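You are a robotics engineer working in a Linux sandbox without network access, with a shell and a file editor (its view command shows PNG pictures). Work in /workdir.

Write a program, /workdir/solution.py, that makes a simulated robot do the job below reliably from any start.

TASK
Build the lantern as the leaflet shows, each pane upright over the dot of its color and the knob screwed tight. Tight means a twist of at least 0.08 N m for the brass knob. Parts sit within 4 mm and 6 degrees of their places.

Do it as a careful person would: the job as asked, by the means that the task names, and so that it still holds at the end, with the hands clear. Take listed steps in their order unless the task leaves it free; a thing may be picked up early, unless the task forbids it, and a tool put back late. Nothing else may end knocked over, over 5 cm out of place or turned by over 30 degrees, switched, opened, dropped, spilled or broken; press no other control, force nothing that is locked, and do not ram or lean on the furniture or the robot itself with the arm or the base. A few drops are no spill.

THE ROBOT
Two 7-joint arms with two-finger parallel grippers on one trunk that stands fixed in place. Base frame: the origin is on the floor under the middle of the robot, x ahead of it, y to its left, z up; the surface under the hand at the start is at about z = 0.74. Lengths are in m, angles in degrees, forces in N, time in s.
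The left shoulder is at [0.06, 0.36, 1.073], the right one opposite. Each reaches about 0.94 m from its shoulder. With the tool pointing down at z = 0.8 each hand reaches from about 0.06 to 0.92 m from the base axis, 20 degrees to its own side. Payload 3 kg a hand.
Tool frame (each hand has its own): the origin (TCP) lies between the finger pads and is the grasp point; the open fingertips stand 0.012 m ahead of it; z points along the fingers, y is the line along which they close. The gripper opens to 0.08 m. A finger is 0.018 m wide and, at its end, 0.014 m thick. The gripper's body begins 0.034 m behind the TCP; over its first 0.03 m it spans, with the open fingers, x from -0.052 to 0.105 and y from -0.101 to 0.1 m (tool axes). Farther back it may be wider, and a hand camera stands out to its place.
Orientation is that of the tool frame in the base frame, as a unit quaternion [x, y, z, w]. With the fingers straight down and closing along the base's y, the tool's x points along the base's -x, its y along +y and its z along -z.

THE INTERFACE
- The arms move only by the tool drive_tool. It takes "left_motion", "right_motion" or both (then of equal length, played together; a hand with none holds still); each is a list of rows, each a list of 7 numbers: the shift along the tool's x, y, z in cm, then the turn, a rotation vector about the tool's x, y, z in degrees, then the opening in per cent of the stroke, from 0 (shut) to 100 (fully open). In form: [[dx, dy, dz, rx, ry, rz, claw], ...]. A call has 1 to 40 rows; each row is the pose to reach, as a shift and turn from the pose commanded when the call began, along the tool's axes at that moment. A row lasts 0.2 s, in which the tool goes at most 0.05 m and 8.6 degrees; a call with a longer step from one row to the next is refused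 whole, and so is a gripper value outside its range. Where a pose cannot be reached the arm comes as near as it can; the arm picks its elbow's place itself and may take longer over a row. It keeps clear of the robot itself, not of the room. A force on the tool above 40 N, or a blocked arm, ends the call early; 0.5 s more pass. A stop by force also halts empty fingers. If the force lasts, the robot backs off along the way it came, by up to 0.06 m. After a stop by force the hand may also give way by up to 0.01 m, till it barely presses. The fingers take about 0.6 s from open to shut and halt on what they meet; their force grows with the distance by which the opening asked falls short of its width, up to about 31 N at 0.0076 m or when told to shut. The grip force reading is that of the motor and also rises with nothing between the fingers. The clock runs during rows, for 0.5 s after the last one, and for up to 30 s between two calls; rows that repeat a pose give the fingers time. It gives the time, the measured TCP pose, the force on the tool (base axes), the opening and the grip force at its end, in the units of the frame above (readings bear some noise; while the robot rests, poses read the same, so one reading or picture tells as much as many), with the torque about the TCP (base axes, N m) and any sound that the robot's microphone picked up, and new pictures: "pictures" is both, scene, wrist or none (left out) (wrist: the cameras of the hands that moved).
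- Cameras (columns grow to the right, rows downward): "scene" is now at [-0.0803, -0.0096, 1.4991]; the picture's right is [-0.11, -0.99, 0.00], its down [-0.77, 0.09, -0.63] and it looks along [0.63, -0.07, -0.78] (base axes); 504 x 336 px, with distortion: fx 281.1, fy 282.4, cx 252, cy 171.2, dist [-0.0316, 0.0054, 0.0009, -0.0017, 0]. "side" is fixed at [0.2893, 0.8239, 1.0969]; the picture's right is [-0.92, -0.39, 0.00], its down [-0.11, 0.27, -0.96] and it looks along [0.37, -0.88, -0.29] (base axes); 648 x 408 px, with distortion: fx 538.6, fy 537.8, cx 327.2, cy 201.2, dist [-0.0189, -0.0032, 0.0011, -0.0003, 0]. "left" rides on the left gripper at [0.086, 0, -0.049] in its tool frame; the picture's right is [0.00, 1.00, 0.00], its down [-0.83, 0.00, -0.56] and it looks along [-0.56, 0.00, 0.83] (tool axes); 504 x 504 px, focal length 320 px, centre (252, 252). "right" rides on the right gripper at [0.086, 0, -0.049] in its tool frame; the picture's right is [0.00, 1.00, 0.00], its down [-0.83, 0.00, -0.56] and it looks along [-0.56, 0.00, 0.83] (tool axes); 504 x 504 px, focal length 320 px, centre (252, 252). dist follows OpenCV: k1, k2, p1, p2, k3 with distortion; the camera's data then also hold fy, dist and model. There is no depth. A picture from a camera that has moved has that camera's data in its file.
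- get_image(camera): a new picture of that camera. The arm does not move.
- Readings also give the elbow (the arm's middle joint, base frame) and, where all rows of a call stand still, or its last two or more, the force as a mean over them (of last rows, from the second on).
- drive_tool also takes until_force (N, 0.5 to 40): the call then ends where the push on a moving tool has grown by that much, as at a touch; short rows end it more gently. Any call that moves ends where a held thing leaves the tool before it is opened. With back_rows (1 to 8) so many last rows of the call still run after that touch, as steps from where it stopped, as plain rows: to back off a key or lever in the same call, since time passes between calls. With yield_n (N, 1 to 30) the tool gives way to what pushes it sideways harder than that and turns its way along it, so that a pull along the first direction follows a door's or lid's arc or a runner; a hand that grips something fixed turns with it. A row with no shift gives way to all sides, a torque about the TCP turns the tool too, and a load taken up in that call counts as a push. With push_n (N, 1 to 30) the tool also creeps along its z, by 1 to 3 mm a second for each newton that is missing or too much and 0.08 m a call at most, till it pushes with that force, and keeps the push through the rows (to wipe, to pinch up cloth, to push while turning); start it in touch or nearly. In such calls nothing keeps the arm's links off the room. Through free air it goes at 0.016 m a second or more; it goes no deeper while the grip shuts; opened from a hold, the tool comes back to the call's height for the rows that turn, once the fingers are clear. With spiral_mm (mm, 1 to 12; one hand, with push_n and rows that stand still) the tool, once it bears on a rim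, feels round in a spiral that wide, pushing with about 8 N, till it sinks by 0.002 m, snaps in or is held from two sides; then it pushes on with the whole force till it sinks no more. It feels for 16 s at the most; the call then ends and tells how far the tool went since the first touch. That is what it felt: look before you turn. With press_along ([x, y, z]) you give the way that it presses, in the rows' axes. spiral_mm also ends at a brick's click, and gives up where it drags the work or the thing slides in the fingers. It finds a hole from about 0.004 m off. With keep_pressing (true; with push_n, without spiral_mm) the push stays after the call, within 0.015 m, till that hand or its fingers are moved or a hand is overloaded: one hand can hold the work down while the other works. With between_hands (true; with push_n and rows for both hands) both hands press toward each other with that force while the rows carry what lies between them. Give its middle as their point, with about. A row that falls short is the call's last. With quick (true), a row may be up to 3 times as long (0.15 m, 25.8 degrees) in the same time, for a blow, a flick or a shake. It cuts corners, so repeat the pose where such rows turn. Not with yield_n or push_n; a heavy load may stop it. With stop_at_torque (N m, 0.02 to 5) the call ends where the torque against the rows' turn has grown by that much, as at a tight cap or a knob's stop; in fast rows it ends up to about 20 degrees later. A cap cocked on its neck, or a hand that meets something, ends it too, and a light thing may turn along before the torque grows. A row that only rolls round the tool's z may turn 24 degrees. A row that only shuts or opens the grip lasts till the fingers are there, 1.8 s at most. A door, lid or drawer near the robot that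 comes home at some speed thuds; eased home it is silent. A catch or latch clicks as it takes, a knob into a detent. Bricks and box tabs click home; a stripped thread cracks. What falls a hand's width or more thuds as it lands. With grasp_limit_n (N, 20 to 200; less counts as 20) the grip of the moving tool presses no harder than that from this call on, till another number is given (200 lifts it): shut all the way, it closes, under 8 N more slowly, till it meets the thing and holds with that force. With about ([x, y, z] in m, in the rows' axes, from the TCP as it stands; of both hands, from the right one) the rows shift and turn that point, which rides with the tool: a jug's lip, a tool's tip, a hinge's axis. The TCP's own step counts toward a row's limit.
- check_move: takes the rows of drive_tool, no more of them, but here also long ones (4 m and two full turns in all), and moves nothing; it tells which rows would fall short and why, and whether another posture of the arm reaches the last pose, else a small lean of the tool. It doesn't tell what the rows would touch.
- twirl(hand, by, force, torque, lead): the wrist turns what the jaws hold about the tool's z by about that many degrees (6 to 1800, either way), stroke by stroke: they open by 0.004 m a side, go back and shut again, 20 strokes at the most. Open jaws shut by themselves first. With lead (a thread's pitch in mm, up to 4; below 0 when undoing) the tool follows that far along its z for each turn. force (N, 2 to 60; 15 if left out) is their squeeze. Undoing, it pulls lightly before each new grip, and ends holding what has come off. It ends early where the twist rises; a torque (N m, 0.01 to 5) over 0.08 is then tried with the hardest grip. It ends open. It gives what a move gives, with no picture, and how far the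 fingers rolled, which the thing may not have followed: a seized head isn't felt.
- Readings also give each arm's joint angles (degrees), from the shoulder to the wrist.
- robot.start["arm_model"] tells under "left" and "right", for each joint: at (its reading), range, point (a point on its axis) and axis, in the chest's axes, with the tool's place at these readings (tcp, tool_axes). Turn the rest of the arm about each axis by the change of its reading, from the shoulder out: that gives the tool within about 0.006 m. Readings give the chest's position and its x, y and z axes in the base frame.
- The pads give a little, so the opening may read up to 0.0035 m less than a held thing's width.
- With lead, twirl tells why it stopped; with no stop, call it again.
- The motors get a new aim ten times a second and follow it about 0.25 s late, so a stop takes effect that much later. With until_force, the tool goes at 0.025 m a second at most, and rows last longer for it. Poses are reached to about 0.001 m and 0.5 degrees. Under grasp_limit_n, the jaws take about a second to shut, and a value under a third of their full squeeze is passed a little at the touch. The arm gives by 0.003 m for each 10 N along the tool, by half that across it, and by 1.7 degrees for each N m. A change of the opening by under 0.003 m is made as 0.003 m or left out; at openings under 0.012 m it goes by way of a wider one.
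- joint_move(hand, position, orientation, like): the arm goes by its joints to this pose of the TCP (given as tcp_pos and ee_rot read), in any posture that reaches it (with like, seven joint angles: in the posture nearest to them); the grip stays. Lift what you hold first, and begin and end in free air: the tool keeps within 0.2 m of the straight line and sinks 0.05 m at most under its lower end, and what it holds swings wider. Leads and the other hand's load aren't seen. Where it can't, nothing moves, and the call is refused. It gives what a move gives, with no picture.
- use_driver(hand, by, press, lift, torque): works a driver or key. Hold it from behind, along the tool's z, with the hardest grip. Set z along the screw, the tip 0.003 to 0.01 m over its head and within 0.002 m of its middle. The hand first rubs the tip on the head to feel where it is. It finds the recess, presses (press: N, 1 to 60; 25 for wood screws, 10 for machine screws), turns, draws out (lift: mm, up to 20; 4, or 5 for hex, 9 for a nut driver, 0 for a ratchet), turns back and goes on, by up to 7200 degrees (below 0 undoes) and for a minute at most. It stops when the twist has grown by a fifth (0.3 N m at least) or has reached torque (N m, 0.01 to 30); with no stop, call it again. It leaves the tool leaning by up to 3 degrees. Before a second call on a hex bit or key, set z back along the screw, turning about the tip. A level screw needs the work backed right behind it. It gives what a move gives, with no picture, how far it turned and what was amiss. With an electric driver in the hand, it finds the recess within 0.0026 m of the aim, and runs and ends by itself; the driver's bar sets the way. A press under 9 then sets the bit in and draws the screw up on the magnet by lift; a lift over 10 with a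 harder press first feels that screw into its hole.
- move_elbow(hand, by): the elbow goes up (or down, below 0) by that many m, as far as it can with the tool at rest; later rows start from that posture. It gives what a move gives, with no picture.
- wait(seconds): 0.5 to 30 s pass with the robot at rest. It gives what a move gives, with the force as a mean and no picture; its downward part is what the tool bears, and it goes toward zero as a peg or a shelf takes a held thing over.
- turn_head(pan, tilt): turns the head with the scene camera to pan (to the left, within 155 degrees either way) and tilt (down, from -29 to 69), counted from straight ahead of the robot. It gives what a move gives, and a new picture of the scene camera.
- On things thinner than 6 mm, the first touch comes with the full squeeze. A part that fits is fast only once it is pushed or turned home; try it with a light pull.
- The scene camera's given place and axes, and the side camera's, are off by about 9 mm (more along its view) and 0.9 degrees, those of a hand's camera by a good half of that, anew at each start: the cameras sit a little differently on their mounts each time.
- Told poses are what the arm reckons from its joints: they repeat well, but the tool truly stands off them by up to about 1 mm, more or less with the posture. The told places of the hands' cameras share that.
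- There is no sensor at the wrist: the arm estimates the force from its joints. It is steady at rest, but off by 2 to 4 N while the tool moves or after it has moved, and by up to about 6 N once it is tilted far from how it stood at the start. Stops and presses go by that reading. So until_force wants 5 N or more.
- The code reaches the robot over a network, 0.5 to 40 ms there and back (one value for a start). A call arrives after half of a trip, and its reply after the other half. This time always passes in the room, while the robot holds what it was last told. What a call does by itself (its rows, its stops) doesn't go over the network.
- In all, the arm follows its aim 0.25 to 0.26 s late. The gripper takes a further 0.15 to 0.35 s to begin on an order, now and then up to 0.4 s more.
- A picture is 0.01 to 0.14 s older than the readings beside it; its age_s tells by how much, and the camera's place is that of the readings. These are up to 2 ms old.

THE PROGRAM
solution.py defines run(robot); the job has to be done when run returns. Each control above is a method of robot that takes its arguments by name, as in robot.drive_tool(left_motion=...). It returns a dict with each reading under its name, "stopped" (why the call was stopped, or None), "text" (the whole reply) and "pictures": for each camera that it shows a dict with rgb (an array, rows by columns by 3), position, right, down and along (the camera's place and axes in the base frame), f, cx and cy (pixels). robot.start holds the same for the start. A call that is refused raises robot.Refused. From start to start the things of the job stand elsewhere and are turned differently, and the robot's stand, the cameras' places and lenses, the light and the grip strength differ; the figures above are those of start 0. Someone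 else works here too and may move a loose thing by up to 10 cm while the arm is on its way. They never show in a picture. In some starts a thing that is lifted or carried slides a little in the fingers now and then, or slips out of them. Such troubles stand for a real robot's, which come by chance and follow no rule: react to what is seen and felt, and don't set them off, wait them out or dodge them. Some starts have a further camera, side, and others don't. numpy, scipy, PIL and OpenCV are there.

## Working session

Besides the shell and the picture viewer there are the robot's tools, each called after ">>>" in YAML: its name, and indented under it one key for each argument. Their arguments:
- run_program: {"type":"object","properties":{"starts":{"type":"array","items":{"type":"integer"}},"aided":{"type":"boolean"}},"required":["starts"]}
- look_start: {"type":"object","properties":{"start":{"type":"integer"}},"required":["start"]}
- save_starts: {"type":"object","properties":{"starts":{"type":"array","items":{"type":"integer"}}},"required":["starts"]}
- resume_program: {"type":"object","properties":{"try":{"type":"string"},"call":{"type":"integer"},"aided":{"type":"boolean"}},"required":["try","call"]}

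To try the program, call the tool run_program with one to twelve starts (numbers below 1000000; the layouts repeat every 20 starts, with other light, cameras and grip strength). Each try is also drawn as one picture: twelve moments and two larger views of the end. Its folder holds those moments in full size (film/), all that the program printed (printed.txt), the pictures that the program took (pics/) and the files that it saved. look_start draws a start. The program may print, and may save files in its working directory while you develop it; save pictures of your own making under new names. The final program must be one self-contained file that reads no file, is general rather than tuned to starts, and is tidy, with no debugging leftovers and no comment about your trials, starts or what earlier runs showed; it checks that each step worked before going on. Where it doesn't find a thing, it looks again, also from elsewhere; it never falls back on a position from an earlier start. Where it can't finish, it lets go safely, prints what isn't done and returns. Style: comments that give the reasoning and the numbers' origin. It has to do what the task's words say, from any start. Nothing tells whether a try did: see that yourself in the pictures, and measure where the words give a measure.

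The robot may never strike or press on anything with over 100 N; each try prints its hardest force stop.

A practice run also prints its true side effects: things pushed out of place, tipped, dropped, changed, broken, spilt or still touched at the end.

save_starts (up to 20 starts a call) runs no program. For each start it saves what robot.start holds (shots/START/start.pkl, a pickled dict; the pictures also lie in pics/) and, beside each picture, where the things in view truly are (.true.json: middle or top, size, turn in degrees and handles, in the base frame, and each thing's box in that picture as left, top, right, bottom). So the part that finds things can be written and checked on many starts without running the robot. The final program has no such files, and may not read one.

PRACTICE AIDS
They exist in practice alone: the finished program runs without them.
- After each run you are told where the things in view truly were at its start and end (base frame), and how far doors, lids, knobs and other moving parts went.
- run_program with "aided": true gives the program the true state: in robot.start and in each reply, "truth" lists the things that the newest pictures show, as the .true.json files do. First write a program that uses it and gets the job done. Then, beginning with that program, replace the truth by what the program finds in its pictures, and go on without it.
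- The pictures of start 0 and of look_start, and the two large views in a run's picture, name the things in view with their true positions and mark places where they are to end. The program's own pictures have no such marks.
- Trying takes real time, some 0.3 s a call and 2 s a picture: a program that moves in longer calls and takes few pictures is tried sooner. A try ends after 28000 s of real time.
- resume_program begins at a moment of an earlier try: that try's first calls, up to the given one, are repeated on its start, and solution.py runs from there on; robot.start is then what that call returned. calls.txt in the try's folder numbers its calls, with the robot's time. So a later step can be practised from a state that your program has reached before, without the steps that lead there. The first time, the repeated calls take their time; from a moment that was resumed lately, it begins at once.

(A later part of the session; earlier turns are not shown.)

```bash
cd /workdir; cat dev/s3_arm.py dev/s4_job.py
```

```text
# ----------------------------------------------------------------------------------------------
# Moving
# ----------------------------------------------------------------------------------------------

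# About where a hand's camera is, in the tool's axes (from the task): good for aiming it.
CAMERA = nudge(0.086, 0, -0.049) @ nudge(ry=-34 * DEG) @ nudge(rz=90 * DEG)

# The arm takes up its aim in whole millimetres and half degrees, along and about the base's axes.
NOTCH = np.repeat([1 * MM, 0.5 * DEG], 3)


def hand_pose(x=0.0, y=0.0, z=0.0, yaw=0.0, pitch=0.0):
    """The tool pointing down. At yaw 0 its camera is on the robot's side and looks ahead; a
    positive pitch tips the fingers away from the camera's side."""
    return upright(x, y, z, yaw) @ nudge(ry=(180 - pitch) * DEG)


def raised(pose, by):
    return nudge(z=by) @ pose


def at_height(pose, z):
    return raised(pose, z - pose[2, 3])


def clearance(pose, opening, points):
    """The least distance between these points and the hand, taken as boxes in the tool's axes that
    reach up without end, so that it holds for the way down too."""
    gap = opening / 2 / MM
    boxes = np.array([  # x from, x to, y from, y to, z of the underside; from the task's figures
        [-9, 9, gap, gap + 14, 12], [-9, 9, -gap - 14, -gap, 12],           # fingertips
        [-12, 12, gap, gap + 27, -10], [-12, 12, -gap - 27, -gap, -10],     # fingers
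        [-34, 34, -104, 104, -34], [-52, 52, -104, 104, -60],               # body
        [0, 110, -25, 25, -34], [-90, 110, -104, 104, -135]]) * MM          # camera, wrist
    x, y, z = apply(inverse(pose), points).T[:, :, None]
    outside = np.stack([np.maximum(boxes[:, 0] - x, x - boxes[:, 1]), np.maximum(boxes[:, 2] - y, y - boxes[:, 3]), z - boxes[:, 4]])
    return (np.linalg.norm(outside.clip(0), axis=0) + outside.max(0).clip(max=0)).min()


class Arm:
    def __init__(self, robot, name):
        self.robot, self.name = robot, name
        self.side = 1 if name == "left" else -1
        self.shoulder = np.array([0.06, 0.36 * self.side, 1.073])
        self.camera = Camera()
        self.claw = 100.0           # the opening last asked for, in per cent
        self.held = None            # the part between the fingers ...
        self.hold = None            # ... and its pose in the tool's axes
        self.note(robot.start)

    def note(self, reply):
        pose = nudge(*reply[self.name + "_tcp_pos"])
        pose[:3, :3] = Rotation.from_quat(reply[self.name + "_ee_rot"]).as_matrix()
        self.now_at(pose)
        self.width, self.joints = reply[self.name + "_grip_width"], reply[self.name + "_joint angles"]
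        return reply

    def now_at(self, pose):
        self.pose = pose
        if self.held:
            self.held.pose = pose @ self.hold

    def middle_yaw(self, pose):
        """The yaw at which the last joint is in the middle of its range, with the tool there."""
        x, y = pose[:2, 3] - self.shoulder[:2]
        return np.arctan2(y, x) / DEG - 45 * self.side

    def roll(self, pose):
        """The last joint's angle for this pose; its range is 164 degrees either way."""
        return wrap(np.arctan2(-pose[0, 1], pose[1, 1]) / DEG - self.middle_yaw(pose))

    def spare_reach(self, pose):
        """By the arm's model the wrist lies 0.207 m behind the TCP and 0.088 m aside, toward the
        shoulder, and gets 0.719 m from the shoulder with the elbow at its straightest."""
        out = apply(pose, [0, 0, -0.207]) - self.shoulder
        along = out @ pose[:3, 2]
        return 0.719 - np.hypot(along, np.sqrt(out @ out - along ** 2) - 0.088)

    def within_reach(self, pose):
        """The pose, drawn toward the shoulder if need be: good enough to take a picture from."""
        inward = unit(self.shoulder[:2] - pose[:2, 3])
        while self.spare_reach(pose) < 15 * MM:
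            pose = nudge(*inward * 5 * MM) @ pose
        return pose

    def path(self, start, end, shares):
        """Poses along the straight line. The yaw goes the way round that the last joint allows."""
        yaws = [self.middle_yaw(pose) + self.roll(pose) for pose in (start, end)]
        first, last = (upright(yaw=-yaw) @ nudge(*-pose[:3, 3]) @ pose for yaw, pose in zip(yaws, (start, end)))
        return [upright(*(start[:3, 3] * (1 - s) + end[:3, 3] * s), yaws[0] * (1 - s) + yaws[1] * s)
                @ first @ nudge(*between(first, last) * s) for s in shares]

    def drive(self, poses, **options):
        """Go through these poses. Gives the reason if the robot stopped short."""
        for k in range(0, len(poses), 20):      # 20 rows turn by under 180 degrees
            origin = poses[k - 1] if k else self.pose
            rows = [[*(between(origin, pose) * np.repeat([100, 1 / DEG], 3)).tolist(), self.claw] for pose in poses[k:k + 20]]
            stopped = self.note(self.robot.drive_tool(**{self.name + "_motion": rows}, **options))["stopped"]
            if stopped:
                return stopped
        return None

    def notched(self, target, extra=((0,) * 6,)):
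        """Poses near the target, one for each extra step, that lie whole notches from this one.
        The arm makes such a step truly; any other it rounds in a way that cannot be foreseen."""
        here, turned = nudge(*self.pose[:3, 3]), nudge(*-self.pose[:3, 3]) @ self.pose
        step = np.round(between(here, target @ inverse(turned)) / NOTCH) * NOTCH
        return [here @ nudge(*(step + more)) @ turned for more in extra]

    def move(self, target):
        """A straight move that starts and ends softly. Its fastest row is 1.5 times its mean one,
        and a row may go 0.05 m and 8.6 degrees."""
        target = self.notched(target)[0]
        probe = self.path(self.pose, target, [0, 0.1])
        step = between(*probe) * 10
        count = int(max(np.linalg.norm(step[:3]) / 0.028, np.linalg.norm(step[3:]) / DEG / 5.2)) + 2
        shares = np.arange(1, count + 1) / count
        return self.drive(self.path(self.pose, target, shares ** 2 * (3 - 2 * shares)))

    def feel(self, target, step=2 * MM, force=7.0):
        """A slow move that ends at a touch; says whether it did. The force reading is up to 4 N off."""
        target = self.notched(target)[0]
        count = int(np.linalg.norm(target[:3, 3] - self.pose[:3, 3]) / step) + 1
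        return bool(self.drive(self.path(self.pose, target, np.arange(1, count + 1) / count), until_force=force))

    def aim_here(self):
        """Up to half a notch of an earlier order may still be open, and be made good as a whole one
        at any time. An order for the very pose that the tool has clears it."""
        try:
            self.note(self.robot.joint_move(hand=self.name, position=self.pose[:3, 3].tolist(), like=self.joints,
                                            orientation=Rotation.from_matrix(self.pose[:3, :3]).as_quat().tolist()))
        except self.robot.Refused:
            pass

    def set_fingers(self, opening):
        self.claw = float(np.clip(opening / 0.08 * 100, 0, 100))
        self.drive([self.pose] * 3)

    def look(self):
        """A picture, once the arm has settled."""
        self.note(self.robot.wait(seconds=0.5))
        view = View(self.robot.get_image(camera=self.name)["pictures"][self.name], self.camera, self.pose, self.width)
        self.now_at(view.fingers.pose)
        if self.camera.grey is None:
            view.learn_grey()
        return view


# ----------------------------------------------------------------------------------------------
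# The job
# ----------------------------------------------------------------------------------------------

# Heights of the parts' undersides over the table in the finished lantern (mm).
CUP_Z, LIGHT_Z, POST_Z, FRAME_Z, ROOF_Z, KNOB_Z = 18.0, 22.0, 6.5, 123.0, 133.0, 186.0
QUARTERS, HALVES, ALL_ROUND = range(0, 360, 90), (0, 180), range(0, 360, 15)
FOUND = 0.25        # the least quality at which a thing counts as seen


class Trouble(Exception):
    """A step that cannot be finished."""


class Part(Thing):
    """A thing to set in. The fingers close on `width`, from `opening`, at a height of `grip` and
    `aside` of its middle. It may be turned by any of `turns`, and it can first touch `entry` over
    its seat. All in mm. A hand that leans by one of `pitches` reaches farther."""

    def __init__(self, name, shape, colours, width, opening, grip, turns, entry, aside=0.0, pitches=(0,), pose=None):
        super().__init__(name, shape, colours, pose)
        self.width, self.opening, self.entry = width * MM, opening * MM, entry * MM
        self.grips = [upright(yaw=yaw) @ hand_pose(0, side * MM, grip * MM, pitch=pitch)
                      for pitch in pitches for yaw in turns for side in {aside, -aside}]
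        self.seat = None


def top_of(thing):
    return apply(thing.pose, thing.shape.corners)[:, 2].max()


def points_of(things):
    return np.vstack([apply(t.pose, np.vstack([t.shape.edges[::2, :3], t.shape.skin[:, :3], t.shape.corners])) for t in things])


def best_order(scores):
    """For each row the column that it gets, when no column is used twice."""
    return max(itertools.permutations(range(len(scores))), key=lambda order: sum(row[k] for row, k in zip(scores, order)))


class Job:
    def __init__(self, robot):
        self.robot = robot
        self.arms = self.left, self.right = Arm(robot, "left"), Arm(robot, "right")
        self.base = Thing("base", base_shape(), ["dark wood"])
        self.leaflet = Thing("leaflet", leaflet_shape(), ["paper"])
        self.cup = Part("cup", cup_shape(), ["brass"], 46, 62, 20, ALL_ROUND, BASE_TOP - CUP_Z)
        self.light = Part("tea light", light_shape(), ["white"], 38, 54, 32, ALL_ROUND, CUP_Z + 20 - LIGHT_Z)
        self.frame = Part("top frame", frame_shape(), ["dark wood"], 31, 47, 14, QUARTERS, POST_Z + POST_TOP - FRAME_Z, aside=48.5)
        self.roof = Part("roof", roof_shape(), ["copper"], 30, 46, 47, QUARTERS, 8)
        self.knob = Part("knob", knob_shape(), ["brass"], 26, 42, 22, ALL_ROUND, 9.5)
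        # Posts and panes stand in blocks, 5 mm over the table.
        self.posts = [Part("post", post_shape(), ["light wood"], 18, 34, 113, QUARTERS, BASE_TOP - POST_Z,
                           pitches=(0, 12, 24, -12), pose=upright(x * MM, 0, TABLE + 5 * MM)) for x in (-75, -25, 25, 75)]
        self.panes = [Part("pane", pane_shape(), PANE_COLOURS, 3, 18, 92, HALVES, POST_Z + POST_TOP - BASE_TOP,
                           pitches=(0, -12), pose=upright(0, y * MM, TABLE + 5 * MM)) for y in (-60, -20, 20, 60)]
        # A group is what moves as one body when it is pushed about; its first thing is on the table.
        self.lantern = [self.base]
        self.post_group = [Thing("post block", block_shape(100, 30, 20), ["light wood"]), *self.posts]
        self.pane_group = [Thing("pane block", block_shape(55, 80, 18), ["light wood"]), *self.panes]
        self.groups = [self.lantern, self.post_group, self.pane_group,
                       [self.frame], [self.roof], [self.cup], [self.light], [self.knob]]
        self.scene = []         # the things whose places are known
        self.active = None      # the arm that is out over the table

    # ---- Getting about

    def park(self, arm):
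        self.travel(arm, hand_pose(0.42, 0.42 * arm.side, 1.12))
        self.active = None

    def travel(self, arm, target):
        """Up, across and down: 25 mm over all that stands on the table, and clear of the leaflet."""
        if self.active not in (arm, None):
            self.park(self.active)
        self.active = arm
        standing = [top_of(thing) for thing in self.scene if thing not in (arm.held, self.leaflet)]
        hang = max(12 * MM, arm.pose[2, 3] - apply(arm.held.pose, arm.held.shape.corners)[:, 2].min() if arm.held else 0)
        floor = max(standing + [TABLE + (5 + POST_TOP) * MM]) + hang + 25 * MM
        board = points_of([self.leaflet])
        for z in np.arange(floor, 1.1, 0.01) if floor < 1.1 else [floor]:
            start, end = (at_height(pose, max(pose[2, 3], z)) for pose in (arm.pose, target))
            if self.leaflet not in self.scene or all(clearance(pose, 0.08, board) > 15 * MM
                                                     for pose in arm.path(start, end, np.linspace(0, 1, 20))):
                break
        for pose in (start, end, target):
            if np.abs(between(arm.pose, pose)).max() > 1 * MM and arm.move(pose):
                raise Trouble(f"the {arm.name} arm was stopped on its way")

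    def look_from(self, arm, x, y, z, yaw=0.0):
        """A picture with the camera there, looking steeply down."""
        turned = hand_pose(x, y, z, yaw, pitch=-15)
        self.travel(arm, arm.within_reach(turned @ nudge(*-CAMERA[:3, 3])))
        return arm.look()

    def look_at(self, arm, point, distance, yaw, pitch=0.0):
        turned = hand_pose(*point, yaw, pitch)
        self.travel(arm, arm.within_reach(turned @ nudge(*-apply(CAMERA, [0, 0, distance]))))
        return arm.look()

    # ---- Finding things

    def group_of(self, thing):
        return next(group for group in self.groups if thing in group)

    def search_for(self, group, views, height=0.0):
        """Try to find the group in these views."""
        is_round = group[0] in (self.cup, self.light, self.knob)
        period = 90 if len(group) == 1 else 180
        if locate(group, views, self.scene, [0] if is_round else range(-period // 2, period // 2, 10), height) < FOUND:
            return False
        self.scene += [thing for thing in group if thing not in self.scene]
        return True

    def survey(self):
        """Look the table over, calibrate each hand's camera on the base, then find all things."""
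        views = []
        for arm in self.arms:
            arm.move(at_height(arm.pose, 1.12))
            views.append(self.look_from(arm, 0.38, 0.31 * arm.side, 1.2))
            self.park(arm)
        for arm in reversed(self.arms):
            views.append(self.look_from(arm, 0.46, 0.06 * arm.side, 1.2))
            if not self.search_for(self.lantern, views[-1:], 10 * MM):
                raise Trouble("the base was not found")
            if self.leaflet not in self.scene:
                locate_leaflet(self.leaflet, views[-1:], self.scene, self.base.at[0])
                self.scene.append(self.leaflet)
            top = self.base.at + BASE_TOP * MM * UP
            close = [self.look_at(arm, top + [0, aside, 0], 0.26, yaw * arm.side, pitch)
                     for aside, yaw, pitch in ((0.07, 0, -15), (-0.07, 0, -15), (0, 50, 0), (0, -80, 0))]
            if calibrate(self.base, close, []) > 3 * MM:
                raise Trouble(f"the {arm.name} camera could not be calibrated")
        locate_leaflet(self.leaflet, views, self.scene, self.base.at[0])
        for group in self.groups[1:]:
            if not self.search_for(group, views):
                raise Trouble(f"the {group[0].name} was not found")
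        dots = np.c_[SIDES * DOT, np.full(4, BASE_TOP)] * MM
        scores = [sum(view.likeness([colour], view.project(apply(self.base.pose, dots))) for view in close) for colour in PANE_COLOURS]
        self.dots = dict(zip(PANE_COLOURS, best_order(scores)))
        scores = [[colour_share([pane], views, self.scene, [colour]) for colour in PANE_COLOURS] for pane in self.panes]
        for pane, k in zip(self.panes, best_order(scores)):
            pane.colours, pane.name = [PANE_COLOURS[k]], PANE_COLOURS[k] + " pane"

    def track(self, group, views):
        """Bring a group's pose up to date from close views. Says whether it is still there."""
        move_together(group, upright(*group[0].at[:2], TABLE, yaw_of(group[0].pose)) @ inverse(group[0].pose))
        turns = group[0] not in (self.cup, self.light, self.knob)
        search(group, views, self.scene, grid(x=(6 * MM, 1.5 * MM), y=(6 * MM, 1.5 * MM), rz=(2 * DEG * turns, DEG)), 1.5, level_at(group[0]))
        quality = fit(group, views, self.scene, [3 * MM, 3 * MM, 1 * MM, 0, 0, 3 * DEG * turns], about=level_at(group[0]))
        return quality * colour_share(group, views, self.scene) > FOUND

    def find_again(self, arm, group):
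        """Somebody has moved the group, by 0.1 m at most. Look from above, from more and more sides."""
        x, y, _ = group[0].at
        views = []
        for dx, dy in ((-0.12, 0), (-0.1, 0.12), (-0.1, -0.12), (-0.25, 0)):
            views.append(self.look_from(arm, max(x + dx, 0.28), y + dy, 1.15))
            if self.search_for(group, views):
                return
        raise Trouble(f"the {group[0].name} was not found again")

    def turn_post(self, post, views):
        """Turn the post's model till its grooves lie where the views show them."""
        stood, scores = post.pose, []
        for yaw in QUARTERS:
            post.pose, score = stood @ upright(yaw=yaw), 0.0
            for view in views:
                points, directions, weights = view.edges_of([post], self.scene)
                offset, strength = view.nearest_edges(*view.across(points, directions), 1.5)
                score += weights @ (strength * (np.abs(offset) < 1.2) - 0.4)
            scores.append(score)
        post.pose = stood @ upright(yaw=QUARTERS[np.argmax(scores)])
        return np.argmax(scores)

    # ---- Planning

    def plan(self, part, seats):
        """The arm, grip and seat that leave the most room (m, up to 15 mm) both where the part is
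        taken and where it is set in. Gives that room first."""
        others = [thing for thing in self.scene if thing is not part]
        around_part, around_seat = points_of(others), points_of([t for t in others if t in self.posts or t not in self.lantern])
        carried = max(top_of(t) for t in others if t is not self.leaflet) + 25 * MM

        def room(arm, pose, grip, points):
            # The arm must reach there at carrying height too, and keep 15 degrees off its last joint's end.
            reach, roll = min(arm.spare_reach(pose), arm.spare_reach(at_height(pose, carried + grip[2, 3]))), abs(arm.roll(pose))
            least = min(reach, (149 - roll) * MM, 15 * MM)
            if least > 0:
                least = min(least, clearance(pose, part.opening, points))
            # Where the room is the same, an upright hand near its shoulder with a straight wrist is best.
            return least - 15 * MM * abs(grip[2, 0]) + 0.02 * min(reach, 0.1) - 0.01 * MM * roll

        best = (-np.inf,)
        for arm, grip in itertools.product(self.arms, part.grips):
            taking = room(arm, part.pose @ grip, grip, around_part)
            for seat in seats if taking > best[0] else []:
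                both = min(taking, room(arm, self.base.pose @ seat @ grip, grip, around_seat))
                if both > best[0]:
                    best = both, arm, grip, seat
        return best

    # ---- Taking a part

    def take(self, arm, part, grip):
        """Says whether the part is now in the hand."""
        group = self.group_of(part)
        arm.set_fingers(part.opening)
        self.travel(arm, raised(part.pose @ grip, 0.09))
        clear = top_of(part) - (part.pose @ grip)[2, 3] + (12 + 6) * MM
        for lift in (clear + 0.02, clear):
            views = [arm.look()]
            if not self.track(group, views):
                self.find_again(arm, group)
                return False
            if len(group) > 1:
                fit([part], views, self.scene, [0.5 * MM, 0.5 * MM, 0, DEG, DEG, 2 * DEG])
            if part in self.posts and self.turn_post(part, views):
                return False
            arm.move(raised(part.pose @ grip, lift))
        touched = arm.feel(part.pose @ grip, 4 * MM)
        if not touched:
            arm.set_fingers(0)
        if touched or abs(arm.width - part.width) > 2.5 * MM:
            arm.set_fingers(part.opening)
            arm.move(raised(arm.pose, 0.06))
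            return False
        arm.held, arm.hold = part, inverse(arm.pose) @ part.pose
        group.remove(part)
        return True

    # ---- Setting it in

    def check_hold(self, arm, view):
        """Measure how the part lies between the fingers; it can only slide in their plane."""
        part = arm.held
        turns = part not in (self.cup, self.light, self.knob)
        spread = [1.5 * MM, 1 * MM, 1 * MM, 0.5 * DEG, 1.5 * DEG, DEG * turns]
        search([part], [view], self.scene, grid(y=(2 * MM, 0.25 * MM), rx=(DEG, 0.5 * DEG), rz=(2 * DEG * turns, 0.5 * DEG)), 1.0, arm.pose)
        quality, kept = fit([part], [view], self.scene, spread, (4, 3, 2, 1.5), arm.pose), part.pose
        search([part], [view], self.scene, grid(x=(8 * MM, MM), z=(10 * MM, MM), ry=(12 * DEG, DEG)), 1.3, arm.pose)
        slid = fit([part], [view], self.scene, spread, about=arm.pose)
        if slid < quality + 0.08:
            part.pose = kept
        arm.hold = inverse(arm.pose) @ part.pose
        return max(quality, slid)

    def goal_of(self, part, seat, view=None):
        """Where the part belongs. What rests on another part goes by that part's own place."""
        guide = {self.light: self.cup, self.roof: self.frame, self.knob: self.roof}.get(part)
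        if view:
            # A camera's tilt that is 0.3 degrees off would shift the posts' tops by 0.6 mm.
            tall = len(self.lantern) > 4
            fit(self.lantern, [view], self.scene, [MM, MM, MM, 0.3 * DEG * tall, 0.3 * DEG * tall, DEG], (2, 1.5))
        if not guide:
            return self.base.pose @ seat
        if view:
            fit([guide], [view], self.scene, [0.4 * MM, 0.4 * MM, 0, 0, 0, 0.5 * DEG * (guide is not self.cup)], (2, 1.5))
        return guide.pose @ inverse(guide.seat) @ seat

    def line_up(self, arm, seat):
        """Bring the held part to 3 mm over its way in. Part and lantern are measured in the same
        picture, so the errors of arm and camera cancel."""
        part = arm.held
        # How far it may be off, in its own axes: a pane has only 0.5 mm to either side.
        play = np.array([1.5, 0.2, 2.0, 1.5, 1.5, 0.35] if part in self.panes else [0.6, 0.6, 2.0, 0.6, 0.6, 1.0]) * np.repeat([MM, DEG], 3)
        nearby = grid(x=(2 * MM, MM), y=(2 * MM, MM), rx=(NOTCH[3], NOTCH[3]), ry=(NOTCH[3], NOTCH[3]))
        self.travel(arm, raised(self.goal_of(part, seat), part.entry + 0.035) @ inverse(arm.hold))
        for gap in [15 * MM] + [3 * MM] * 6:
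            view = arm.look()
            self.check_hold(arm, view)
            if not self.track(self.lantern, [view]):
                raise Trouble("the lantern is not where it was")
            goal = self.goal_of(part, seat, view)
            over = goal @ nudge(z=part.entry + gap)

            def miss(tool):
                return np.linalg.norm(between(over, tool @ arm.hold) / play)

            best = min(arm.notched(over @ inverse(arm.hold), nearby), key=miss)
            if miss(arm.pose) < max(1.2, miss(best) + 0.4):
                break
            arm.move(best)
        return goal

    def lower(self, arm, goal):
        """Feel the part into its way, then down to its seat. Gives how far short of it it is."""
        part = arm.held

        def short():
            return part.at[2] - goal[2, 3]

        inside = part.entry - 5 * MM
        arm.aim_here()
        arm.feel(raised(arm.pose, inside - short()), 1 * MM, 7 if part in self.panes else 11)
        if short() < inside + 2.5 * MM:
            if short() > 4 * MM:
                arm.feel(raised(arm.pose, 3 * MM - short()), 4 * MM, 10)
            if short() < 5 * MM:
                arm.feel(raised(arm.pose, -8 * MM - short()), 1 * MM, 12)
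        return short()

    def put(self, arm, seat):
        part = arm.held
        for attempt in range(5):
            goal = self.line_up(arm, seat)
            if self.lower(arm, goal) < (4 * MM if part is not self.knob else 12 * MM):
                break
            arm.move(raised(arm.pose, 0.02))
        else:
            raise Trouble(f"the {part.name} does not go in")
        if part is self.knob:
            self.screw(arm)
        arm.held = None
        arm.set_fingers(part.opening)
        part.pose, part.seat = goal, seat
        self.lantern.append(part)
        arm.move(raised(arm.pose, 0.06))
        view = arm.look()
        self.track(self.lantern, [view])
        fit([part], [view], self.scene, [1 * MM, 1 * MM, 1 * MM, DEG, DEG, DEG], (4, 3, 2, 1.5))
        part.pose = self.base.pose @ seat

    def screw(self, arm):
        rolled = 0.0
        for _ in range(5):
            reply = arm.note(self.robot.twirl(hand=arm.name, by=1800, torque=0.12, lead=1.0))
            rolled += reply["fingers rolled"]
            if reply["stopped"] and reply["fingers rolled"] < 15:
                return rolled
        raise Trouble("the knob does not get tight")

    def install(self, choose):
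        for attempt in range(5):
            part, seats = choose()
            room, arm, grip, seat = self.plan(part, seats)
            if room < -2 * MM:
                raise Trouble(f"no hand can bring the {part.name} to its place")
            if self.take(arm, part, grip):
                return self.put(arm, seat)
        raise Trouble(f"the {part.name} could not be picked up")

    def next_post(self):
        """The socket that is hardest to serve comes first, while all posts are still to be had."""
        seats = [upright(z=POST_Z * MM, yaw=yaw) @ nudge(-SOCKET * MM, -SOCKET * MM) for yaw in QUARTERS]
        taken = [post.seat[:2, 3] for post in self.posts if post in self.lantern]
        free = [seat for seat in seats if all(np.linalg.norm(seat[:2, 3] - place) > 0.02 for place in taken)]
        loose = [post for post in self.posts if post not in self.lantern]
        offers = [max(((self.plan(post, [seat])[0], post, seat) for post in loose), key=lambda offer: offer[0]) for seat in free]
        _, post, seat = min(offers, key=lambda offer: offer[0])
        return post, [seat]

    def build(self):
        def centred(z, turns):
            return [upright(z=z * MM, yaw=yaw) for yaw in turns]

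        self.survey()
        self.install(lambda: (self.cup, centred(CUP_Z, ALL_ROUND)))
        self.install(lambda: (self.light, centred(LIGHT_Z, ALL_ROUND)))
        block = self.post_group[0]
        views = [self.look_at(self.left, [*block.at[:2], TABLE + 0.11], 0.2, yaw, -10) for yaw in (-30, 30)]
        self.track(self.post_group, views)
        for post in self.posts:
            fit([post], views, self.scene, [0.5 * MM, 0.5 * MM, 0, DEG, DEG, 2 * DEG])
            self.turn_post(post, views)
        for _ in self.posts:
            self.install(self.next_post)
        for pane in self.panes:
            side = upright(z=BASE_TOP * MM, yaw=90 * self.dots[pane.colours[0]]) @ upright(SOCKET * MM, yaw=90)
            self.install(lambda: (pane, [side @ upright(yaw=yaw) for yaw in HALVES]))
        self.install(lambda: (self.frame, centred(FRAME_Z, QUARTERS)))
        self.install(lambda: (self.roof, centred(ROOF_Z, QUARTERS)))
        self.install(lambda: (self.knob, centred(KNOB_Z, ALL_ROUND)))
        self.park(self.active)


def run(robot):
    job = Job(robot)
    try:
        job.build()
    except Trouble as trouble:
        print("Not finished:", trouble)
```

```bash
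cd /workdir; cat dev/dbg.py dev/build.sh; echo ------; tail -60 solution.py; sed -n 85,105p dev/s2_vision.py
```

```text
# ---- development only: log and record
import pickle as _pk, traceback as _tb
_LOG=[]; _REC=[]; _JOB=[None]; _T=[0.0]; _EV=[]; _QUIET=[]; _TOOK=[0.0]
def _log(*a): _LOG.append('%6.1f #%d '%(_T[0],len(_REC)-1)+' '.join(str(x) for x in a))
def _ev(*a): _log('EVENT',*a); _EV.append('#%d '%(len(_REC)-1)+' '.join(str(x) for x in a))
def _f(v,n=1): return '['+' '.join('%.*f'%(n,x) for x in v)+']'
def _six(b): return _f(b[:3]*1000)+_f(b[3:]/DEG,2)
def _wrap(owner,name,after,before=None):
    if not (name in owner if isinstance(owner,dict) else hasattr(owner,name)): return
    fn=owner[name] if isinstance(owner,dict) else getattr(owner,name)
    def w(*a,**k):
        pre=before(*a,**k) if before else None
        r=fn(*a,**k); after(r,pre,*a,**k); return r
    if isinstance(owner,dict): owner[name]=w
    else: setattr(owner,name,w)
def _snap():
    j=_JOB[0]
    if _REC and j: _REC[-1]['scene']=[(t.name,t.pose.copy()) for t in j.scene]; _REC[-1]['mount']=[a.camera.mount for a in j.arms if a.name==_REC[-1]['h']][0]
def _note(r,pre,arm,reply):
    _T[0]=reply['t']; arm.reply=reply
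    snd=[l for l in reply['text'].split('\n') if 'sound' in l.lower() or 'heard' in l.lower()]
    if snd: _ev('SOUND',snd)
    if 'fingers rolled' in reply: _log(' twirl',reply['fingers rolled'],reply['strokes'],reply['stopped'],_f(arm.pose[:3,3]*1000))
    if reply['stopped'] and 'left the tool' in reply['stopped']: _ev('DROP',arm.held and arm.held.name,'%.1fs after grip at'%(_T[0]-_TOOK[0]),_f(arm.pose[:3,3],3),'w',arm.width)
_wrap(Arm,'note',_note)
def _look(v,pre,arm):
    _REC.append(dict(h=arm.name,told=v.told,tool=arm.pose,f=v.f,jpg=cv2.imencode('.png',v.rgb[...,::-1].astype(np.uint8))[1],width=arm.width,grey=arm.camera.grey,mount=arm.camera.mount,
        before=[(t.name,t.pose.copy()) for t in _JOB[0].scene],held=arm.held and arm.held.name,t=_T[0]))
    _REC[-1]['open']=True
def _predrive(arm,*a,**k):
    if _REC and _REC[-1].pop('open',False): _snap()
_wrap(Arm,'look',_look,_predrive)
def _drive(r,pre,arm,poses,**k):
    e=between(poses[-1],arm.pose)
    if r or np.abs(e[:3]).max()>.0035 or k: _log(' ',arm.name,'feel' if k else 'MOVE',(r or '').split('; the comm')[0].replace('the force on the tool changed by as much as was asked','touch')[:150],'err',_six(e),'F',arm.reply[arm.name+'_contact_force'],'w',arm.width,
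        ('%s z %.1f'%(arm.held.name,(arm.held.at[2]-_JOB[0].base.at[2])*1000)) if arm.held else '')
    if r and not k and 'left the tool' not in r: _ev('STOP',r[:120])
_wrap(Arm,'drive',_drive,_predrive)
_wrap(Arm,'aim_here',lambda r,p,arm:np.abs(between(p,arm.pose)).max()>.01 and _ev('aim_here moved',_six(between(p,arm.pose))),lambda arm:(_predrive(arm),arm.pose)[1])
_wrap(Arm,'set_fingers',lambda r,p,arm,o:(_log('  fingers',o,arm.width,arm.reply[arm.name+'_gripper_force']),_TOOK.__setitem__(0,_T[0])) if o==0 else None)
_wrap(globals(),'fit',lambda r,p,th,*a,**k:_log('    fit',th[0].name,len(th),'%.2f'%r,_six(between(p,th[0].pose))) if not _QUIET else None,lambda th,*a,**k:th[0].pose)
_wrap(globals(),'locate',lambda r,p,th,*a,**k:(_QUIET.pop(),_log('  locate',th[0].name,'%.2f'%r,_f(th[0].at,3),'%.0f'%yaw_of(th[0].pose))),lambda *a,**k:_QUIET.append(1))
_wrap(globals(),'calibrate',lambda r,p,b,v,s:(_QUIET.pop(),_log('calibrate %.1f'%(r*1000),_six(between(np.eye(4),v[0].camera.mount)))),lambda *a,**k:_QUIET.append(1))
_wrap(Job,'track',lambda r,p,j,g,v:_log('   track',g[0].name,r,'colour %.2f'%colour_share(g,v,j.scene),_six(between(p,g[0].pose))),lambda j,g,v:g[0].pose)
_wrap(Job,'find_again',lambda r,p,j,arm,g:_ev('moved',g[0].name,'%.0f'%(np.linalg.norm(g[0].at-p)*1000)),lambda j,arm,g:g[0].at.copy())
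_wrap(Job,'turn_post',lambda r,p,*a:_log('   turn_post',r))
_wrap(Job,'take',lambda r,p,j,arm,part,grip:_log(' took',r,_six(between(np.eye(4),grip@arm.hold)) if r else ''),lambda j,arm,part,grip:_log('TAKE',part.name,arm.name,'roll %.0f'%arm.roll(part.pose@grip),'pitch %.0f'%(np.arcsin(grip[2,0])/DEG),_f(part.at,3)))
def _hold(r,p,j,arm,v):
    d=between(np.eye(4),arm.hold@inverse(p)); _log('   hold %.2f'%r,_six(d),'w',arm.width)
    if np.linalg.norm(d[:3])>.0022 or np.linalg.norm(d[3:])>2.5*DEG or r<.5: _ev('slide',arm.held.name,'%.2f'%r,_f(d[[0,2]]*1000),'%.1f'%(d[4]/DEG))
_wrap(Job,'check_hold',_hold,lambda j,arm,v:arm.hold)
_wrap(Job,'goal_of',lambda r,p,j,part,seat,view=None:_log('   part off goal',_six(between(r,part.pose))) if view else None)
_wrap(Job,'put',lambda r,p,j,arm,seat:_log(' PUT',p.name),lambda j,arm,seat:arm.held)
_wrap(Job,'lower',lambda r,p,j,arm,goal:(_ev if abs(r)>(.002 if p!='knob' else .008) else _log)('LOWER',p,'short %.1f'%(r*1000)),lambda j,arm,goal:arm.held.name)
_wrap(Job,'screw',lambda r,p,j,arm:_ev('screwed',r))
_wrap(Job,'__init__',lambda r,p,j,robot:_JOB.__setitem__(0,j))
_run=run
def run(robot):
    try: _run(robot)
    except Exception: print(_tb.format_exc()[-700:])
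    print('; '.join(_EV)[:1200])
    _snap(); open('log.txt','w').write('\n'.join(_LOG)+'\n'); _pk.dump(_REC,open('rec.pkl','wb'))
#!/bin/bash
# build.sh [final]
cd /workdir; cat dev/s[0-9]_*.py > solution.py
[ "$1" = final ] || cat dev/dbg.py >> solution.py
python -c "import ast;ast.parse(open('/workdir/solution.py').read())" && wc -l solution.py
------
    def notched(self, target, extra=((0,) * 6,)):
        """Poses near the target, one for each extra step, that lie whole notches from this one.
        The arm makes such a step truly; any other it rounds in a way that cannot be foreseen."""
        here, turned = nudge(*self.pose[:3, 3]), nudge(*-self.pose[:3, 3]) @ self.pose
        step = np.round(between(here, target @ inverse(turned)) / NOTCH) * NOTCH
        return [here @ nudge(*(step + more)) @ turned for more in extra]

    def move(self, target):
        """A straight move that starts and ends softly. Its fastest row is 1.5 times its mean one,
        and a row may go 0.05 m and 8.6 degrees."""
        target = self.notched(target)[0]
        probe = self.path(self.pose, target, [0, 0.1])
        step = between(*probe) * 10
        count = int(max(np.linalg.norm(step[:3]) / 0.028, np.linalg.norm(step[3:]) / DEG / 5.2)) + 2
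        shares = np.arange(1, count + 1) / count
        return self.drive(self.path(self.pose, target, shares ** 2 * (3 - 2 * shares)))

    def feel(self, target, step=2 * MM, force=7.0):
        """A slow move that ends at a touch; says whether it did. The force reading is up to 4 N off."""
        target = self.notched(target)[0]
        count = int(np.linalg.norm(target[:3, 3] - self.pose[:3, 3]) / step) + 1
        return bool(self.drive(self.path(self.pose, target, np.arange(1, count + 1) / count), until_force=force))

    def aim_here(self):
        """Up to half a notch of an earlier order may still be open, and be made good as a whole one
        at any time. An order for the very pose that the tool has clears it."""
        try:
            self.note(self.robot.joint_move(hand=self.name, position=self.pose[:3, 3].tolist(), like=self.joints,
                                            orientation=Rotation.from_matrix(self.pose[:3, :3]).as_quat().tolist()))
        except self.robot.Refused:
            pass

    def set_fingers(self, opening):
        self.claw = float(np.clip(opening / 0.08 * 100, 0, 100))
        self.drive([self.pose] * 3)

    def look(self):
        """A picture, once the arm has settled."""
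        self.note(self.robot.wait(seconds=0.5))
        view = View(self.robot.get_image(camera=self.name)["pictures"][self.name], self.camera, self.pose, self.width)
        self.now_at(view.fingers.pose)
        if self.camera.grey is None:
            view.learn_grey()
        return view
def run(robot):
    np.set_printoptions(suppress=True,precision=1,linewidth=200)
    arm=Arm(robot,'left'); arm.claw=0.0; C=C0=arm.pose; out=[]; arm.aim_here()
    def go(T,n=1):
        nonlocal C
        r=robot.drive_tool(left_motion=[[*(between(C,T)*np.repeat([100,1/DEG],3)).tolist(),0]]*n); C=T; arm.note(r); return r
    for i,j in ((0,0),(1,0),(-1,0),(0,1),(0,-1),(1,1),(-1,-1),(1,-1),(-1,1),(2,0),(-2,0),(0,2),(0,-2)):
        go(nudge(i*MM,j*MM,0)@C0,2); go(nudge(i*MM,j*MM,-1*MM)@C0); r=go(nudge(i*MM,j*MM,-2*MM)@C0,3); F0=np.array(r['left_contact_force']); l=''
        robot.get_image(camera='left'); p=between(C0,arm.pose)
        for z in range(3,11):
            r=go(nudge(i*MM,j*MM,-z*MM)@C0); F=np.array(r['left_contact_force'])-F0
            l+=' %.1f/%.0f'%((C0-arm.pose)[2,3]*1000,F[2])
            if F[2]>9 and z>3: break
        out.append('%d %d %s %s F %s'%(i,j,p[:2]*1000,l,F))
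        go(nudge(i*MM,j*MM,1*MM)@C0,2)
    print('\n'.join(out))
        points, directions, weights = [], [], []
        for thing in things:
            edges = thing.shape.edges
            sight = unit(apply(inverse(thing.pose), self.pose[:3, 3]) - edges[:, :3])
            first, second = (sight * edges[:, 6:9]).sum(1) > 0.03, (sight * edges[:, 9:12]).sum(1) > 0.03
            edges = edges[np.where(edges[:, 12] > 0, first | second, first != second)]
            points.append(apply(thing.pose, edges[:, :3]))
            directions.append(edges[:, 3:6] @ thing.pose[:3, :3].T)
            weights.append(edges[:, 13])
        points, directions, weights = np.vstack(points), np.vstack(directions), np.concatenate(weights)
        seen = self.sees(points, {*things, *scene})
        return points[seen], directions[seen], weights[seen]

    def skin_of(self, thing, scene):
        """The pixels of the thing's skin that this camera can see."""
        skin = thing.shape.skin
        sight = unit(apply(inverse(thing.pose), self.pose[:3, 3]) - skin[:, :3])
        points = apply(thing.pose, skin[(sight * skin[:, 3:]).sum(1) > 0.15, :3])
        return self.project(points[self.sees(points, {thing, *scene})])

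    def across(self, points, directions):
```

```bash
cd /workdir; cat dev/see.py dev/tools.py; ls runs | tail -30; ls runs/018_start6 | head; tail -30 runs/018_start6/calls.txt | cut -c1-200
```

```text
# see.py RUN cols size idx[:names][:b][:n]...   overlays of recorded views (b: poses before the fit, n: no overlay)
exec(open('/workdir/dev/tools.py').read())
SH={'base':base_shape(),'top frame':frame_shape(),'roof':roof_shape(),'cup':cup_shape(),'tea light':light_shape(),'knob':knob_shape(),'post':post_shape(),'post block':block_shape(100,30,20),'pane block':block_shape(55,80,18),'leaflet':leaflet_shape()}
PS=pane_shape()
def load(run): return pickle.load(open(glob.glob(f'/workdir/runs/{run}*/rec.pkl')[0] if not os.path.isdir(f'/workdir/runs/{run}') else f'/workdir/runs/{run}/rec.pkl','rb'))
def view_of(r,key='scene'):
    c=Camera(); c.mount=r['mount']; c.grey=r['grey']; T=r['told']
    v=View(dict(right=T[:3,0],down=T[:3,1],along=T[:3,2],position=T[:3,3],f=r['f'],cx=252,cy=252,rgb=cv2.imdecode(r['jpg'],1)[...,::-1]),c,r['tool'],r['width'])
    return v,[Thing(n,SH.get(n,PS),(),p) for n,p in r.get(key,r['before'])]
if __name__=='__main__':
    rec=load(sys.argv[1]); ims=[]
    for a in sys.argv[4:]:
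        a=a.split(':'); v,sc=view_of(rec[int(a[0])],'before' if 'b' in a[2:] else 'scene')
        size=int(sys.argv[3])
        if len(a)>1 and a[1][:1].isdigit():
            x0,y0,w=map(int,a[1].split(',')); k=size/w
            o=cv2.resize(v.rgb[y0:y0+w,x0:x0+w,::-1].astype(np.uint8),(size,size),interpolation=cv2.INTER_CUBIC)
            if 'n' not in a[2:]:
                for u in (v.project(v.edges_of(sc,sc)[0])-[x0,y0]+.5)*k-.5: cv2.circle(o,(int(round(u[0])),int(round(u[1]))),1,(0,255,0),-1)
        else:
            th=[t for t in sc if len(a)<2 or not a[1] or any(n in t.name for n in a[1].split('+'))]
            o=overlay(v,th,sc,size,len(a)>1 and bool(a[1])) if 'n' not in a[2:] else cv2.resize(v.rgb[...,::-1].astype(np.uint8),(size,size))
        ims.append(label(o,a[0]))
    sheet(ims,int(sys.argv[2]))
def crop(run,i,x0,y0,w,key='scene',size=500,gain=1.3,h=None):
    v,sc=view_of(load(run)[i],key or 'scene'); k=size/w
    o=cv2.resize(np.clip(v.rgb[y0:y0+w,x0:x0+w,::-1]*gain,0,255).astype(np.uint8),(size,size),interpolation=cv2.INTER_CUBIC)
    if key:
        for u in (v.project(v.edges_of(sc,sc)[0])-[x0,y0]+.5)*k-.5: cv2.circle(o,(int(round(u[0])),int(round(u[1]))),1,(0,0,255),-1)
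    return label(o,run[-7:]+' %d %s'%(i,key))
def at(run,i,name,p,w,key=None,size=450,gain=1.5,k=0):
    v,sc=view_of(load(run)[i]); th=[t for t in sc if name in t.name][k]
    u=v.project(apply(th.pose,np.array(p)*MM)); x0,y0=np.clip(u-w/2,0,504-w).astype(int)
    return crop(run,i,x0,y0,w,key,size,gain)
def held(run,i,p,w,key=None,size=500,gain=1.5):
    r=load(run)[i]; v,sc=view_of(r); th=min([t for t in sc if t.name==r['held']],key=lambda t:np.linalg.norm(apply(t.pose,t.shape.corners).mean(0)-v.fingers.at))
    s=np.sign(apply(inverse(th.pose),v.pose[:3,3])[0]); p=np.array(p)*[s,1,1]
    u=v.project(apply(th.pose,p*MM)); x0,y0=np.clip(u-w/2,0,504-w).astype(int)
    return crop(run,i,x0,y0,w,key,size,gain)
"""offline helpers on top of the program's own modules"""
import pickle, glob, sys, os, time
for f in sorted(glob.glob('/workdir/dev/s[0-9]_*.py')): exec(compile(open(f).read(),f,'exec'))
np.set_printoptions(suppress=True,precision=2,linewidth=170)
def overlay(view,things,scene=(),size=380,crop=True,pad=12,extra=None):
    im=view.rgb[...,::-1].astype(np.uint8); uv=view.project(view.edges_of(things,scene)[0])
    if extra is not None: uv=np.vstack([uv,extra])
    x0=y0=0; w=504
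    if crop and len(uv):
        lo,hi=uv.min(0)-pad,uv.max(0)+pad; w=int(min(504,(hi-lo).max())); x0,y0=np.clip((lo+hi)/2-w/2,0,504-w).astype(int)
    s=size/w; o=cv2.resize(im[y0:y0+w,x0:x0+w],(size,size),interpolation=cv2.INTER_CUBIC)
    for u in (uv-[x0,y0]+.5)*s-.5:
        x,y=int(round(u[0])),int(round(u[1]))
        if 0<=x<size and 0<=y<size: o[y,x]=(0,255,0) if s<2.5 else o[y,x]; s>=2.5 and cv2.circle(o,(x,y),1,(0,255,0),-1)
    return o
def sheet(ims,cols=4,out='/tmp/a.png'):
    ims=ims+[ims[0]*0]*(-len(ims)%cols)
    cv2.imwrite(out,np.vstack([np.hstack(ims[i:i+cols]) for i in range(0,len(ims),cols)]))
def label(im,t):
    cv2.putText(im,str(t),(3,14),0,0.5,(0,255,255),1); return im
def true_things(truth):
    S={'lantern base':base_shape,'top frame':frame_shape,'copper roof':roof_shape,'brass cup':cup_shape,'battery tea light':light_shape,'brass knob':knob_shape,'grooved post':post_shape,
       'post block':lambda:block_shape(100,30,20),'pane block':lambda:block_shape(55,80,18)}
    out=[];seen=set()
    for t in truth:
        k=(t['name'],tuple(t['centre']))
        if k in seen or t['name']=='leaflet': continue
        seen.add(k)
        sh=pane_shape() if t['name'].endswith(' pane') else S[t['name']]()
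        out.append(Thing(t['name'],sh,(),upright(*t['centre'][:2],t['foot_top_z'][0],t['yaw'])))
    return out
006_start1
006_start10
006_start13
006_start17
006_start2
006_start3
006_start5
006_start7
007_start1
008_start0
008_start2
009_start0
010_start0
011_start0
011_start2
012_start0
013_start0
014_start0
015_start0
016_start0
017_start0
018_start1
018_start2
018_start3
018_start4
018_start5
018_start6
018_start7
018_start8
019_start8
calls.txt
film
film.png
log.txt
pics
printed.txt
rec.pkl
solution.py
242 308.3 s drive_tool
243 309.9 s drive_tool
244 310.9 s wait
245 311.0 s get_image
246 312.2 s drive_tool
247 313.3 s wait
248 313.3 s get_image
249 314.6 s drive_tool
250 315.6 s wait
251 315.7 s get_image
252 317.0 s drive_tool
253 318.1 s wait
254 318.1 s get_image
255 319.3 s joint_move
256 321.7 s drive_tool
257 322.6 s drive_tool
258 324.4 s drive_tool
259 325.3 s drive_tool
260 326.9 s drive_tool
261 327.9 s wait
262 328.0 s get_image
263 329.3 s drive_tool
264 330.4 s wait
265 330.4 s get_image
266 331.6 s drive_tool
267 332.7 s wait
268 332.7 s get_image
269 333.8 s joint_move
270 335.9 s drive_tool
271 336.9 s drive_tool
```

>>> resume_program:
  try: "018_start6"
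  call: 237

```text
start 6: the program ran to its end; ended at 424 s after 162 calls; force stops 0; side effects: lantern post is still touched; picture: runs/020_start6/film.png
truly, at the start (base frame, m): lantern base middle [0.545, 0.019, 0.752], turned -68.0 degrees; brass cup middle [0.401, 0.098, 0.75], turned -25.0 degrees; battery tea light middle [0.398, -0.05, 0.763], turned 51.0 degrees; grooved post middle [0.614, 0.365, 0.807], turned -92.0 degrees; grooved post middle [0.612, 0.315, 0.807], turned 178.0 degrees; grooved post middle [0.61, 0.265, 0.807], turned -92.0 degrees; grooved post middle [0.608, 0.215, 0.807], turned 178.0 degrees; red heart pane middle [0.624, -0.284, 0.794], turned -101.0 degrees; yellow star pane middle [0.545, -0.268, 0.794], turned -101.0 degrees; green fir pane middle [0.663, -0.291, 0.794], turned -101.0 degrees; blue flower pane middle [0.585, -0.276, 0.794], turned -101.0 degrees; top frame middle [0.458, 0.244, 0.749], turned 49.0 degrees; copper roof middle [0.407, -0.239, 0.771], turned -97.0 degrees; brass knob middle [0.59, -0.142, 0.755], turned -135.0 degrees; post block middle [0.611, 0.29, 0.75], turned -92.0 degrees; pane block middle [0.604, -0.28, 0.749], turned -101.0 degrees
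truly, at the end (base frame, m): lantern base middle [0.544, 0.019, 0.752], turned -67.0 degrees; brass cup middle [0.544, 0.019, 0.768], turned -48.0 degrees; battery tea light middle [0.544, 0.02, 0.785], turned 43.0 degrees; grooved post middle [0.519, -0.041, 0.809], turned 23.0 degrees; grooved post middle [0.604, -0.009, 0.83], turned 113.0 degrees; grooved post middle [0.61, 0.265, 0.807], turned -92.0 degrees; grooved post middle [0.608, 0.215, 0.807], turned 178.0 degrees; red heart pane middle [0.624, -0.284, 0.794], turned -101.0 degrees; yellow star pane middle [0.545, -0.268, 0.794], turned -101.0 degrees; green fir pane middle [0.663, -0.291, 0.794], turned -101.0 degrees; blue flower pane middle [0.585, -0.276, 0.794], turned -101.0 degrees; top frame middle [0.458, 0.244, 0.749], turned 49.0 degrees; copper roof middle [0.407, -0.239, 0.771], turned -97.0 degrees; brass knob middle [0.59, -0.142, 0.755], turned -135.0 degrees; leaflet middle [0.844, -0.073, 0.873], turned -96.0 degrees; pane block middle [0.604, -0.28, 0.749], turned -101.0 degrees
0 0 [-0.1 -0.1]  3.5/-0 4.6/-1 5.1/-0 5.8/1 7.1/1 8.2/1 9.2/-0 10.2/-1 F [ 0.2  0.1 -1.2]
1 0 [1.2 0.3]  3.1/-0 4.0/1 5.1/1 5.7/1 5.9/2 8.2/-0 9.3/-1 10.6/-0 F [-0.1  0.  -0.3]
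-1 0 [-1.1 -0.3]  3.0/1 4.2/0 4.9/1 5.5/2 5.8/3 8.4/2 8.4/2 9.9/2 F [ 1.2 -0.4  2.3]
0 1 [ 0.7 -1. ]  3.8/0 3.6/0 4.4/0 5.5/2 5.8/1 8.4/0 9.3/-0 9.3/-0 F [ 0.6  0.3 -0.3]
0 -1 [-0.2  0.7]  2.5/0 4.0/1 5.0/3 5.6/4 5.6/5 8.3/2 9.2/2 10.4/2 F [-0.1 -0.4  2.2]
1 1 [ 1.  -0.9]  3.2/-0 4.5/-0 4.4/-0 5.0/1 7.5/-1 7.6/-1 8.5/-0 9.4/-0 F [-0.9  0.4 -0.2]
-1 -1 [-1.7  0.8]  3.2/2 3.2/3 3.2/5 3.2/7 3.2/9 F [-0.3  0.7  9.4]
1 -1 [0.7 1.8]  2.7/1 4.1/2 4.6/3 4.8/3 5.7/4 8.1/0 8.8/0 10.0/1 F [ 0.4 -0.3  0.8]
-1 1 [-0.9 -1.3]  3.3/-0 3.8/1 4.2/1 4.6/2 5.4/4 7.6/1 9.2/0 10.3/1 F [-0.3  0.2  1.3]
2 0 [1.9 1. ]  3.1/1 3.1/3 3.1/5 3.1/7 3.2/9 3.1/11 F [-1.5  0.7 11.1]
-2 0 [-1.8 -0.6]  3.3/0 4.2/0 5.0/2 5.4/4 5.4/4 7.8/2 9.4/1 9.4/2 F [-0.9  0.8  1.7]
0 2 [ 0.3 -2.3]  2.3/0 3.9/1 4.4/2 4.7/3 5.2/6 6.9/2 9.5/1 9.6/1 F [ 2.  -0.8  0.9]
0 -2 [-0.6  1.8]  3.3/-0 3.3/2 3.3/5 3.3/6 3.1/9 F [-1.4  0.9  9.3]
```

```bash
cd /workdir; grep -n "TAKE post" runs/018_start6/log.txt; tail -75 runs/018_start6/log.txt | grep -v "  fit " | cut -c1-190
```

```text
132: 190.3 #29 TAKE post left roll -47 pitch -0 [0.613 0.364 0.745]
173: 234.9 #35 TAKE post left roll -42 pitch -0 [0.612 0.314 0.746]
 296.3 #47    hold 0.88 [0.3 0.0 -0.3][0.07 -0.35 0.07] w 0.018
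 296.3 #47    track base True colour 0.71 [-0.0 -0.1 -0.1][0.00 0.00 0.05]
 296.3 #47    part off goal [-0.5 2.0 52.9][0.28 -0.16 0.15]
 298.7 #48    hold 0.82 [0.1 -0.0 0.1][-0.02 0.22 0.12] w 0.018
 298.7 #48    track base True colour 0.72 [-0.1 0.0 0.1][0.00 0.00 -0.07]
 298.7 #48    part off goal [-0.5 -0.3 32.8][-0.36 0.04 0.14]
 301.0 #49    hold 0.81 [-0.1 -0.0 0.0][-0.02 -0.05 0.16] w 0.018
 301.0 #49    track base True colour 0.71 [0.0 -0.2 -0.5][0.00 0.00 0.10]
 301.0 #49    part off goal [-0.2 -0.0 21.0][0.15 -0.11 -0.14]
 304.8 #49   left feel stopped in row 10 (left hand): touch err [-0.3 0.3 -6.1][-0.00 0.00 0.00] F [0.9, -0.1, 0.0] w 0.018 post z 24.6
 304.8 #49 EVENT LOWER post short 18.1
 310.9 #50    hold 0.87 [0.2 0.0 -0.2][0.04 -0.24 -0.33] w 0.018
 310.9 #50    track base True colour 0.72 [-0.1 0.3 -0.1][0.00 0.00 -0.06]
 310.9 #50    part off goal [-1.8 2.5 53.5][0.40 -0.15 0.26]
 313.3 #51    hold 0.83 [-0.1 -0.1 0.1][-0.01 0.25 0.38] w 0.018
 313.3 #51    track base True colour 0.70 [0.3 -0.2 0.6][0.00 0.00 -0.02]
 313.3 #51    part off goal [0.7 -0.6 31.7][-0.32 0.03 -0.57]
 315.6 #52    hold 0.87 [-0.5 0.2 0.3][-0.05 0.18 -1.28] w 0.018
 315.6 #52    track base True colour 0.71 [0.1 -0.2 -0.2][0.00 0.00 -0.01]
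 315.6 #52    part off goal [-0.6 -0.4 20.3][-0.05 -0.08 1.21]
 318.1 #53    hold 0.86 [0.3 -0.2 -0.2][-0.03 -0.16 0.88] w 0.018
 318.1 #53    track base True colour 0.69 [-0.3 0.1 -0.1][0.00 0.00 0.08]
 318.1 #53    part off goal [-0.3 0.7 20.5][0.13 -0.08 -0.55]
 321.7 #53   left feel stopped in row 9 (left hand): touch err [0.3 0.2 -5.3][0.13 -0.09 0.00] F [0.2, 0.3, 0.5] w 0.018 post z 24.1
 321.7 #53 EVENT LOWER post short 17.6
 327.9 #54    hold 0.89 [0.3 0.0 -0.2][0.06 -0.25 0.12] w 0.018
 327.9 #54    track base True colour 0.71 [-0.0 0.1 -0.3][0.00 0.00 0.02]
 327.9 #54    part off goal [-1.0 1.4 53.4][0.23 -0.22 -0.21]
 330.4 #55    hold 0.82 [0.0 -0.0 0.1][0.02 0.21 0.20] w 0.018
 330.4 #55    track base True colour 0.71 [-0.1 -0.1 -0.1][0.00 0.00 -0.04]
 330.4 #55    part off goal [-1.1 1.0 32.0][-0.24 0.34 -0.34]
 332.7 #56    hold 0.85 [-0.1 -0.0 0.1][-0.05 -0.05 0.04] w 0.018
 332.7 #56    track base True colour 0.70 [0.1 -0.1 0.2][0.00 0.00 0.04]
 332.7 #56    part off goal [0.1 0.6 19.7][0.26 0.23 0.10]
 335.9 #56   left feel  err [-0.2 0.4 -5.3][0.00 0.00 -0.11] F [-0.4, 2.0, 8.8] w 0.018 post z 24.2
 335.9 #56 EVENT LOWER post short 17.7
 336.9 #56   left MOVE  err [-0.4 -0.1 5.2][-0.14 0.09 0.11] F [0.1, -0.8, -1.7] w 0.018 post z 39.0
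```

```bash
cd /workdir; ls runs/020_start6/pics | head -40; sed -n 225,245p runs/018_start6/calls.txt
```

```text
271_left.json
271_left.png
276_left.json
276_left.png
289_left.json
289_left.png
303_left.json
303_left.png
317_left.json
317_left.png
330_left.json
330_left.png
344_left.json
344_left.png
357_left.json
357_left.png
368_left.json
368_left.png
381_left.json
381_left.png
395_left.json
395_left.png
406_left.json
406_left.png
419_left.json
419_left.png
433_left.json
433_left.png
225 290.0 s drive_tool
226 291.0 s drive_tool
227 292.7 s drive_tool
228 293.7 s drive_tool
229 295.2 s drive_tool
230 296.3 s wait
231 296.3 s get_image
232 297.6 s drive_tool
233 298.7 s wait
234 298.7 s get_image
235 300.0 s drive_tool
236 301.0 s wait
237 301.1 s get_image
238 302.1 s joint_move
239 304.8 s drive_tool
240 305.7 s drive_tool
241 307.4 s drive_tool
242 308.3 s drive_tool
243 309.9 s drive_tool
244 310.9 s wait
245 311.0 s get_image
```

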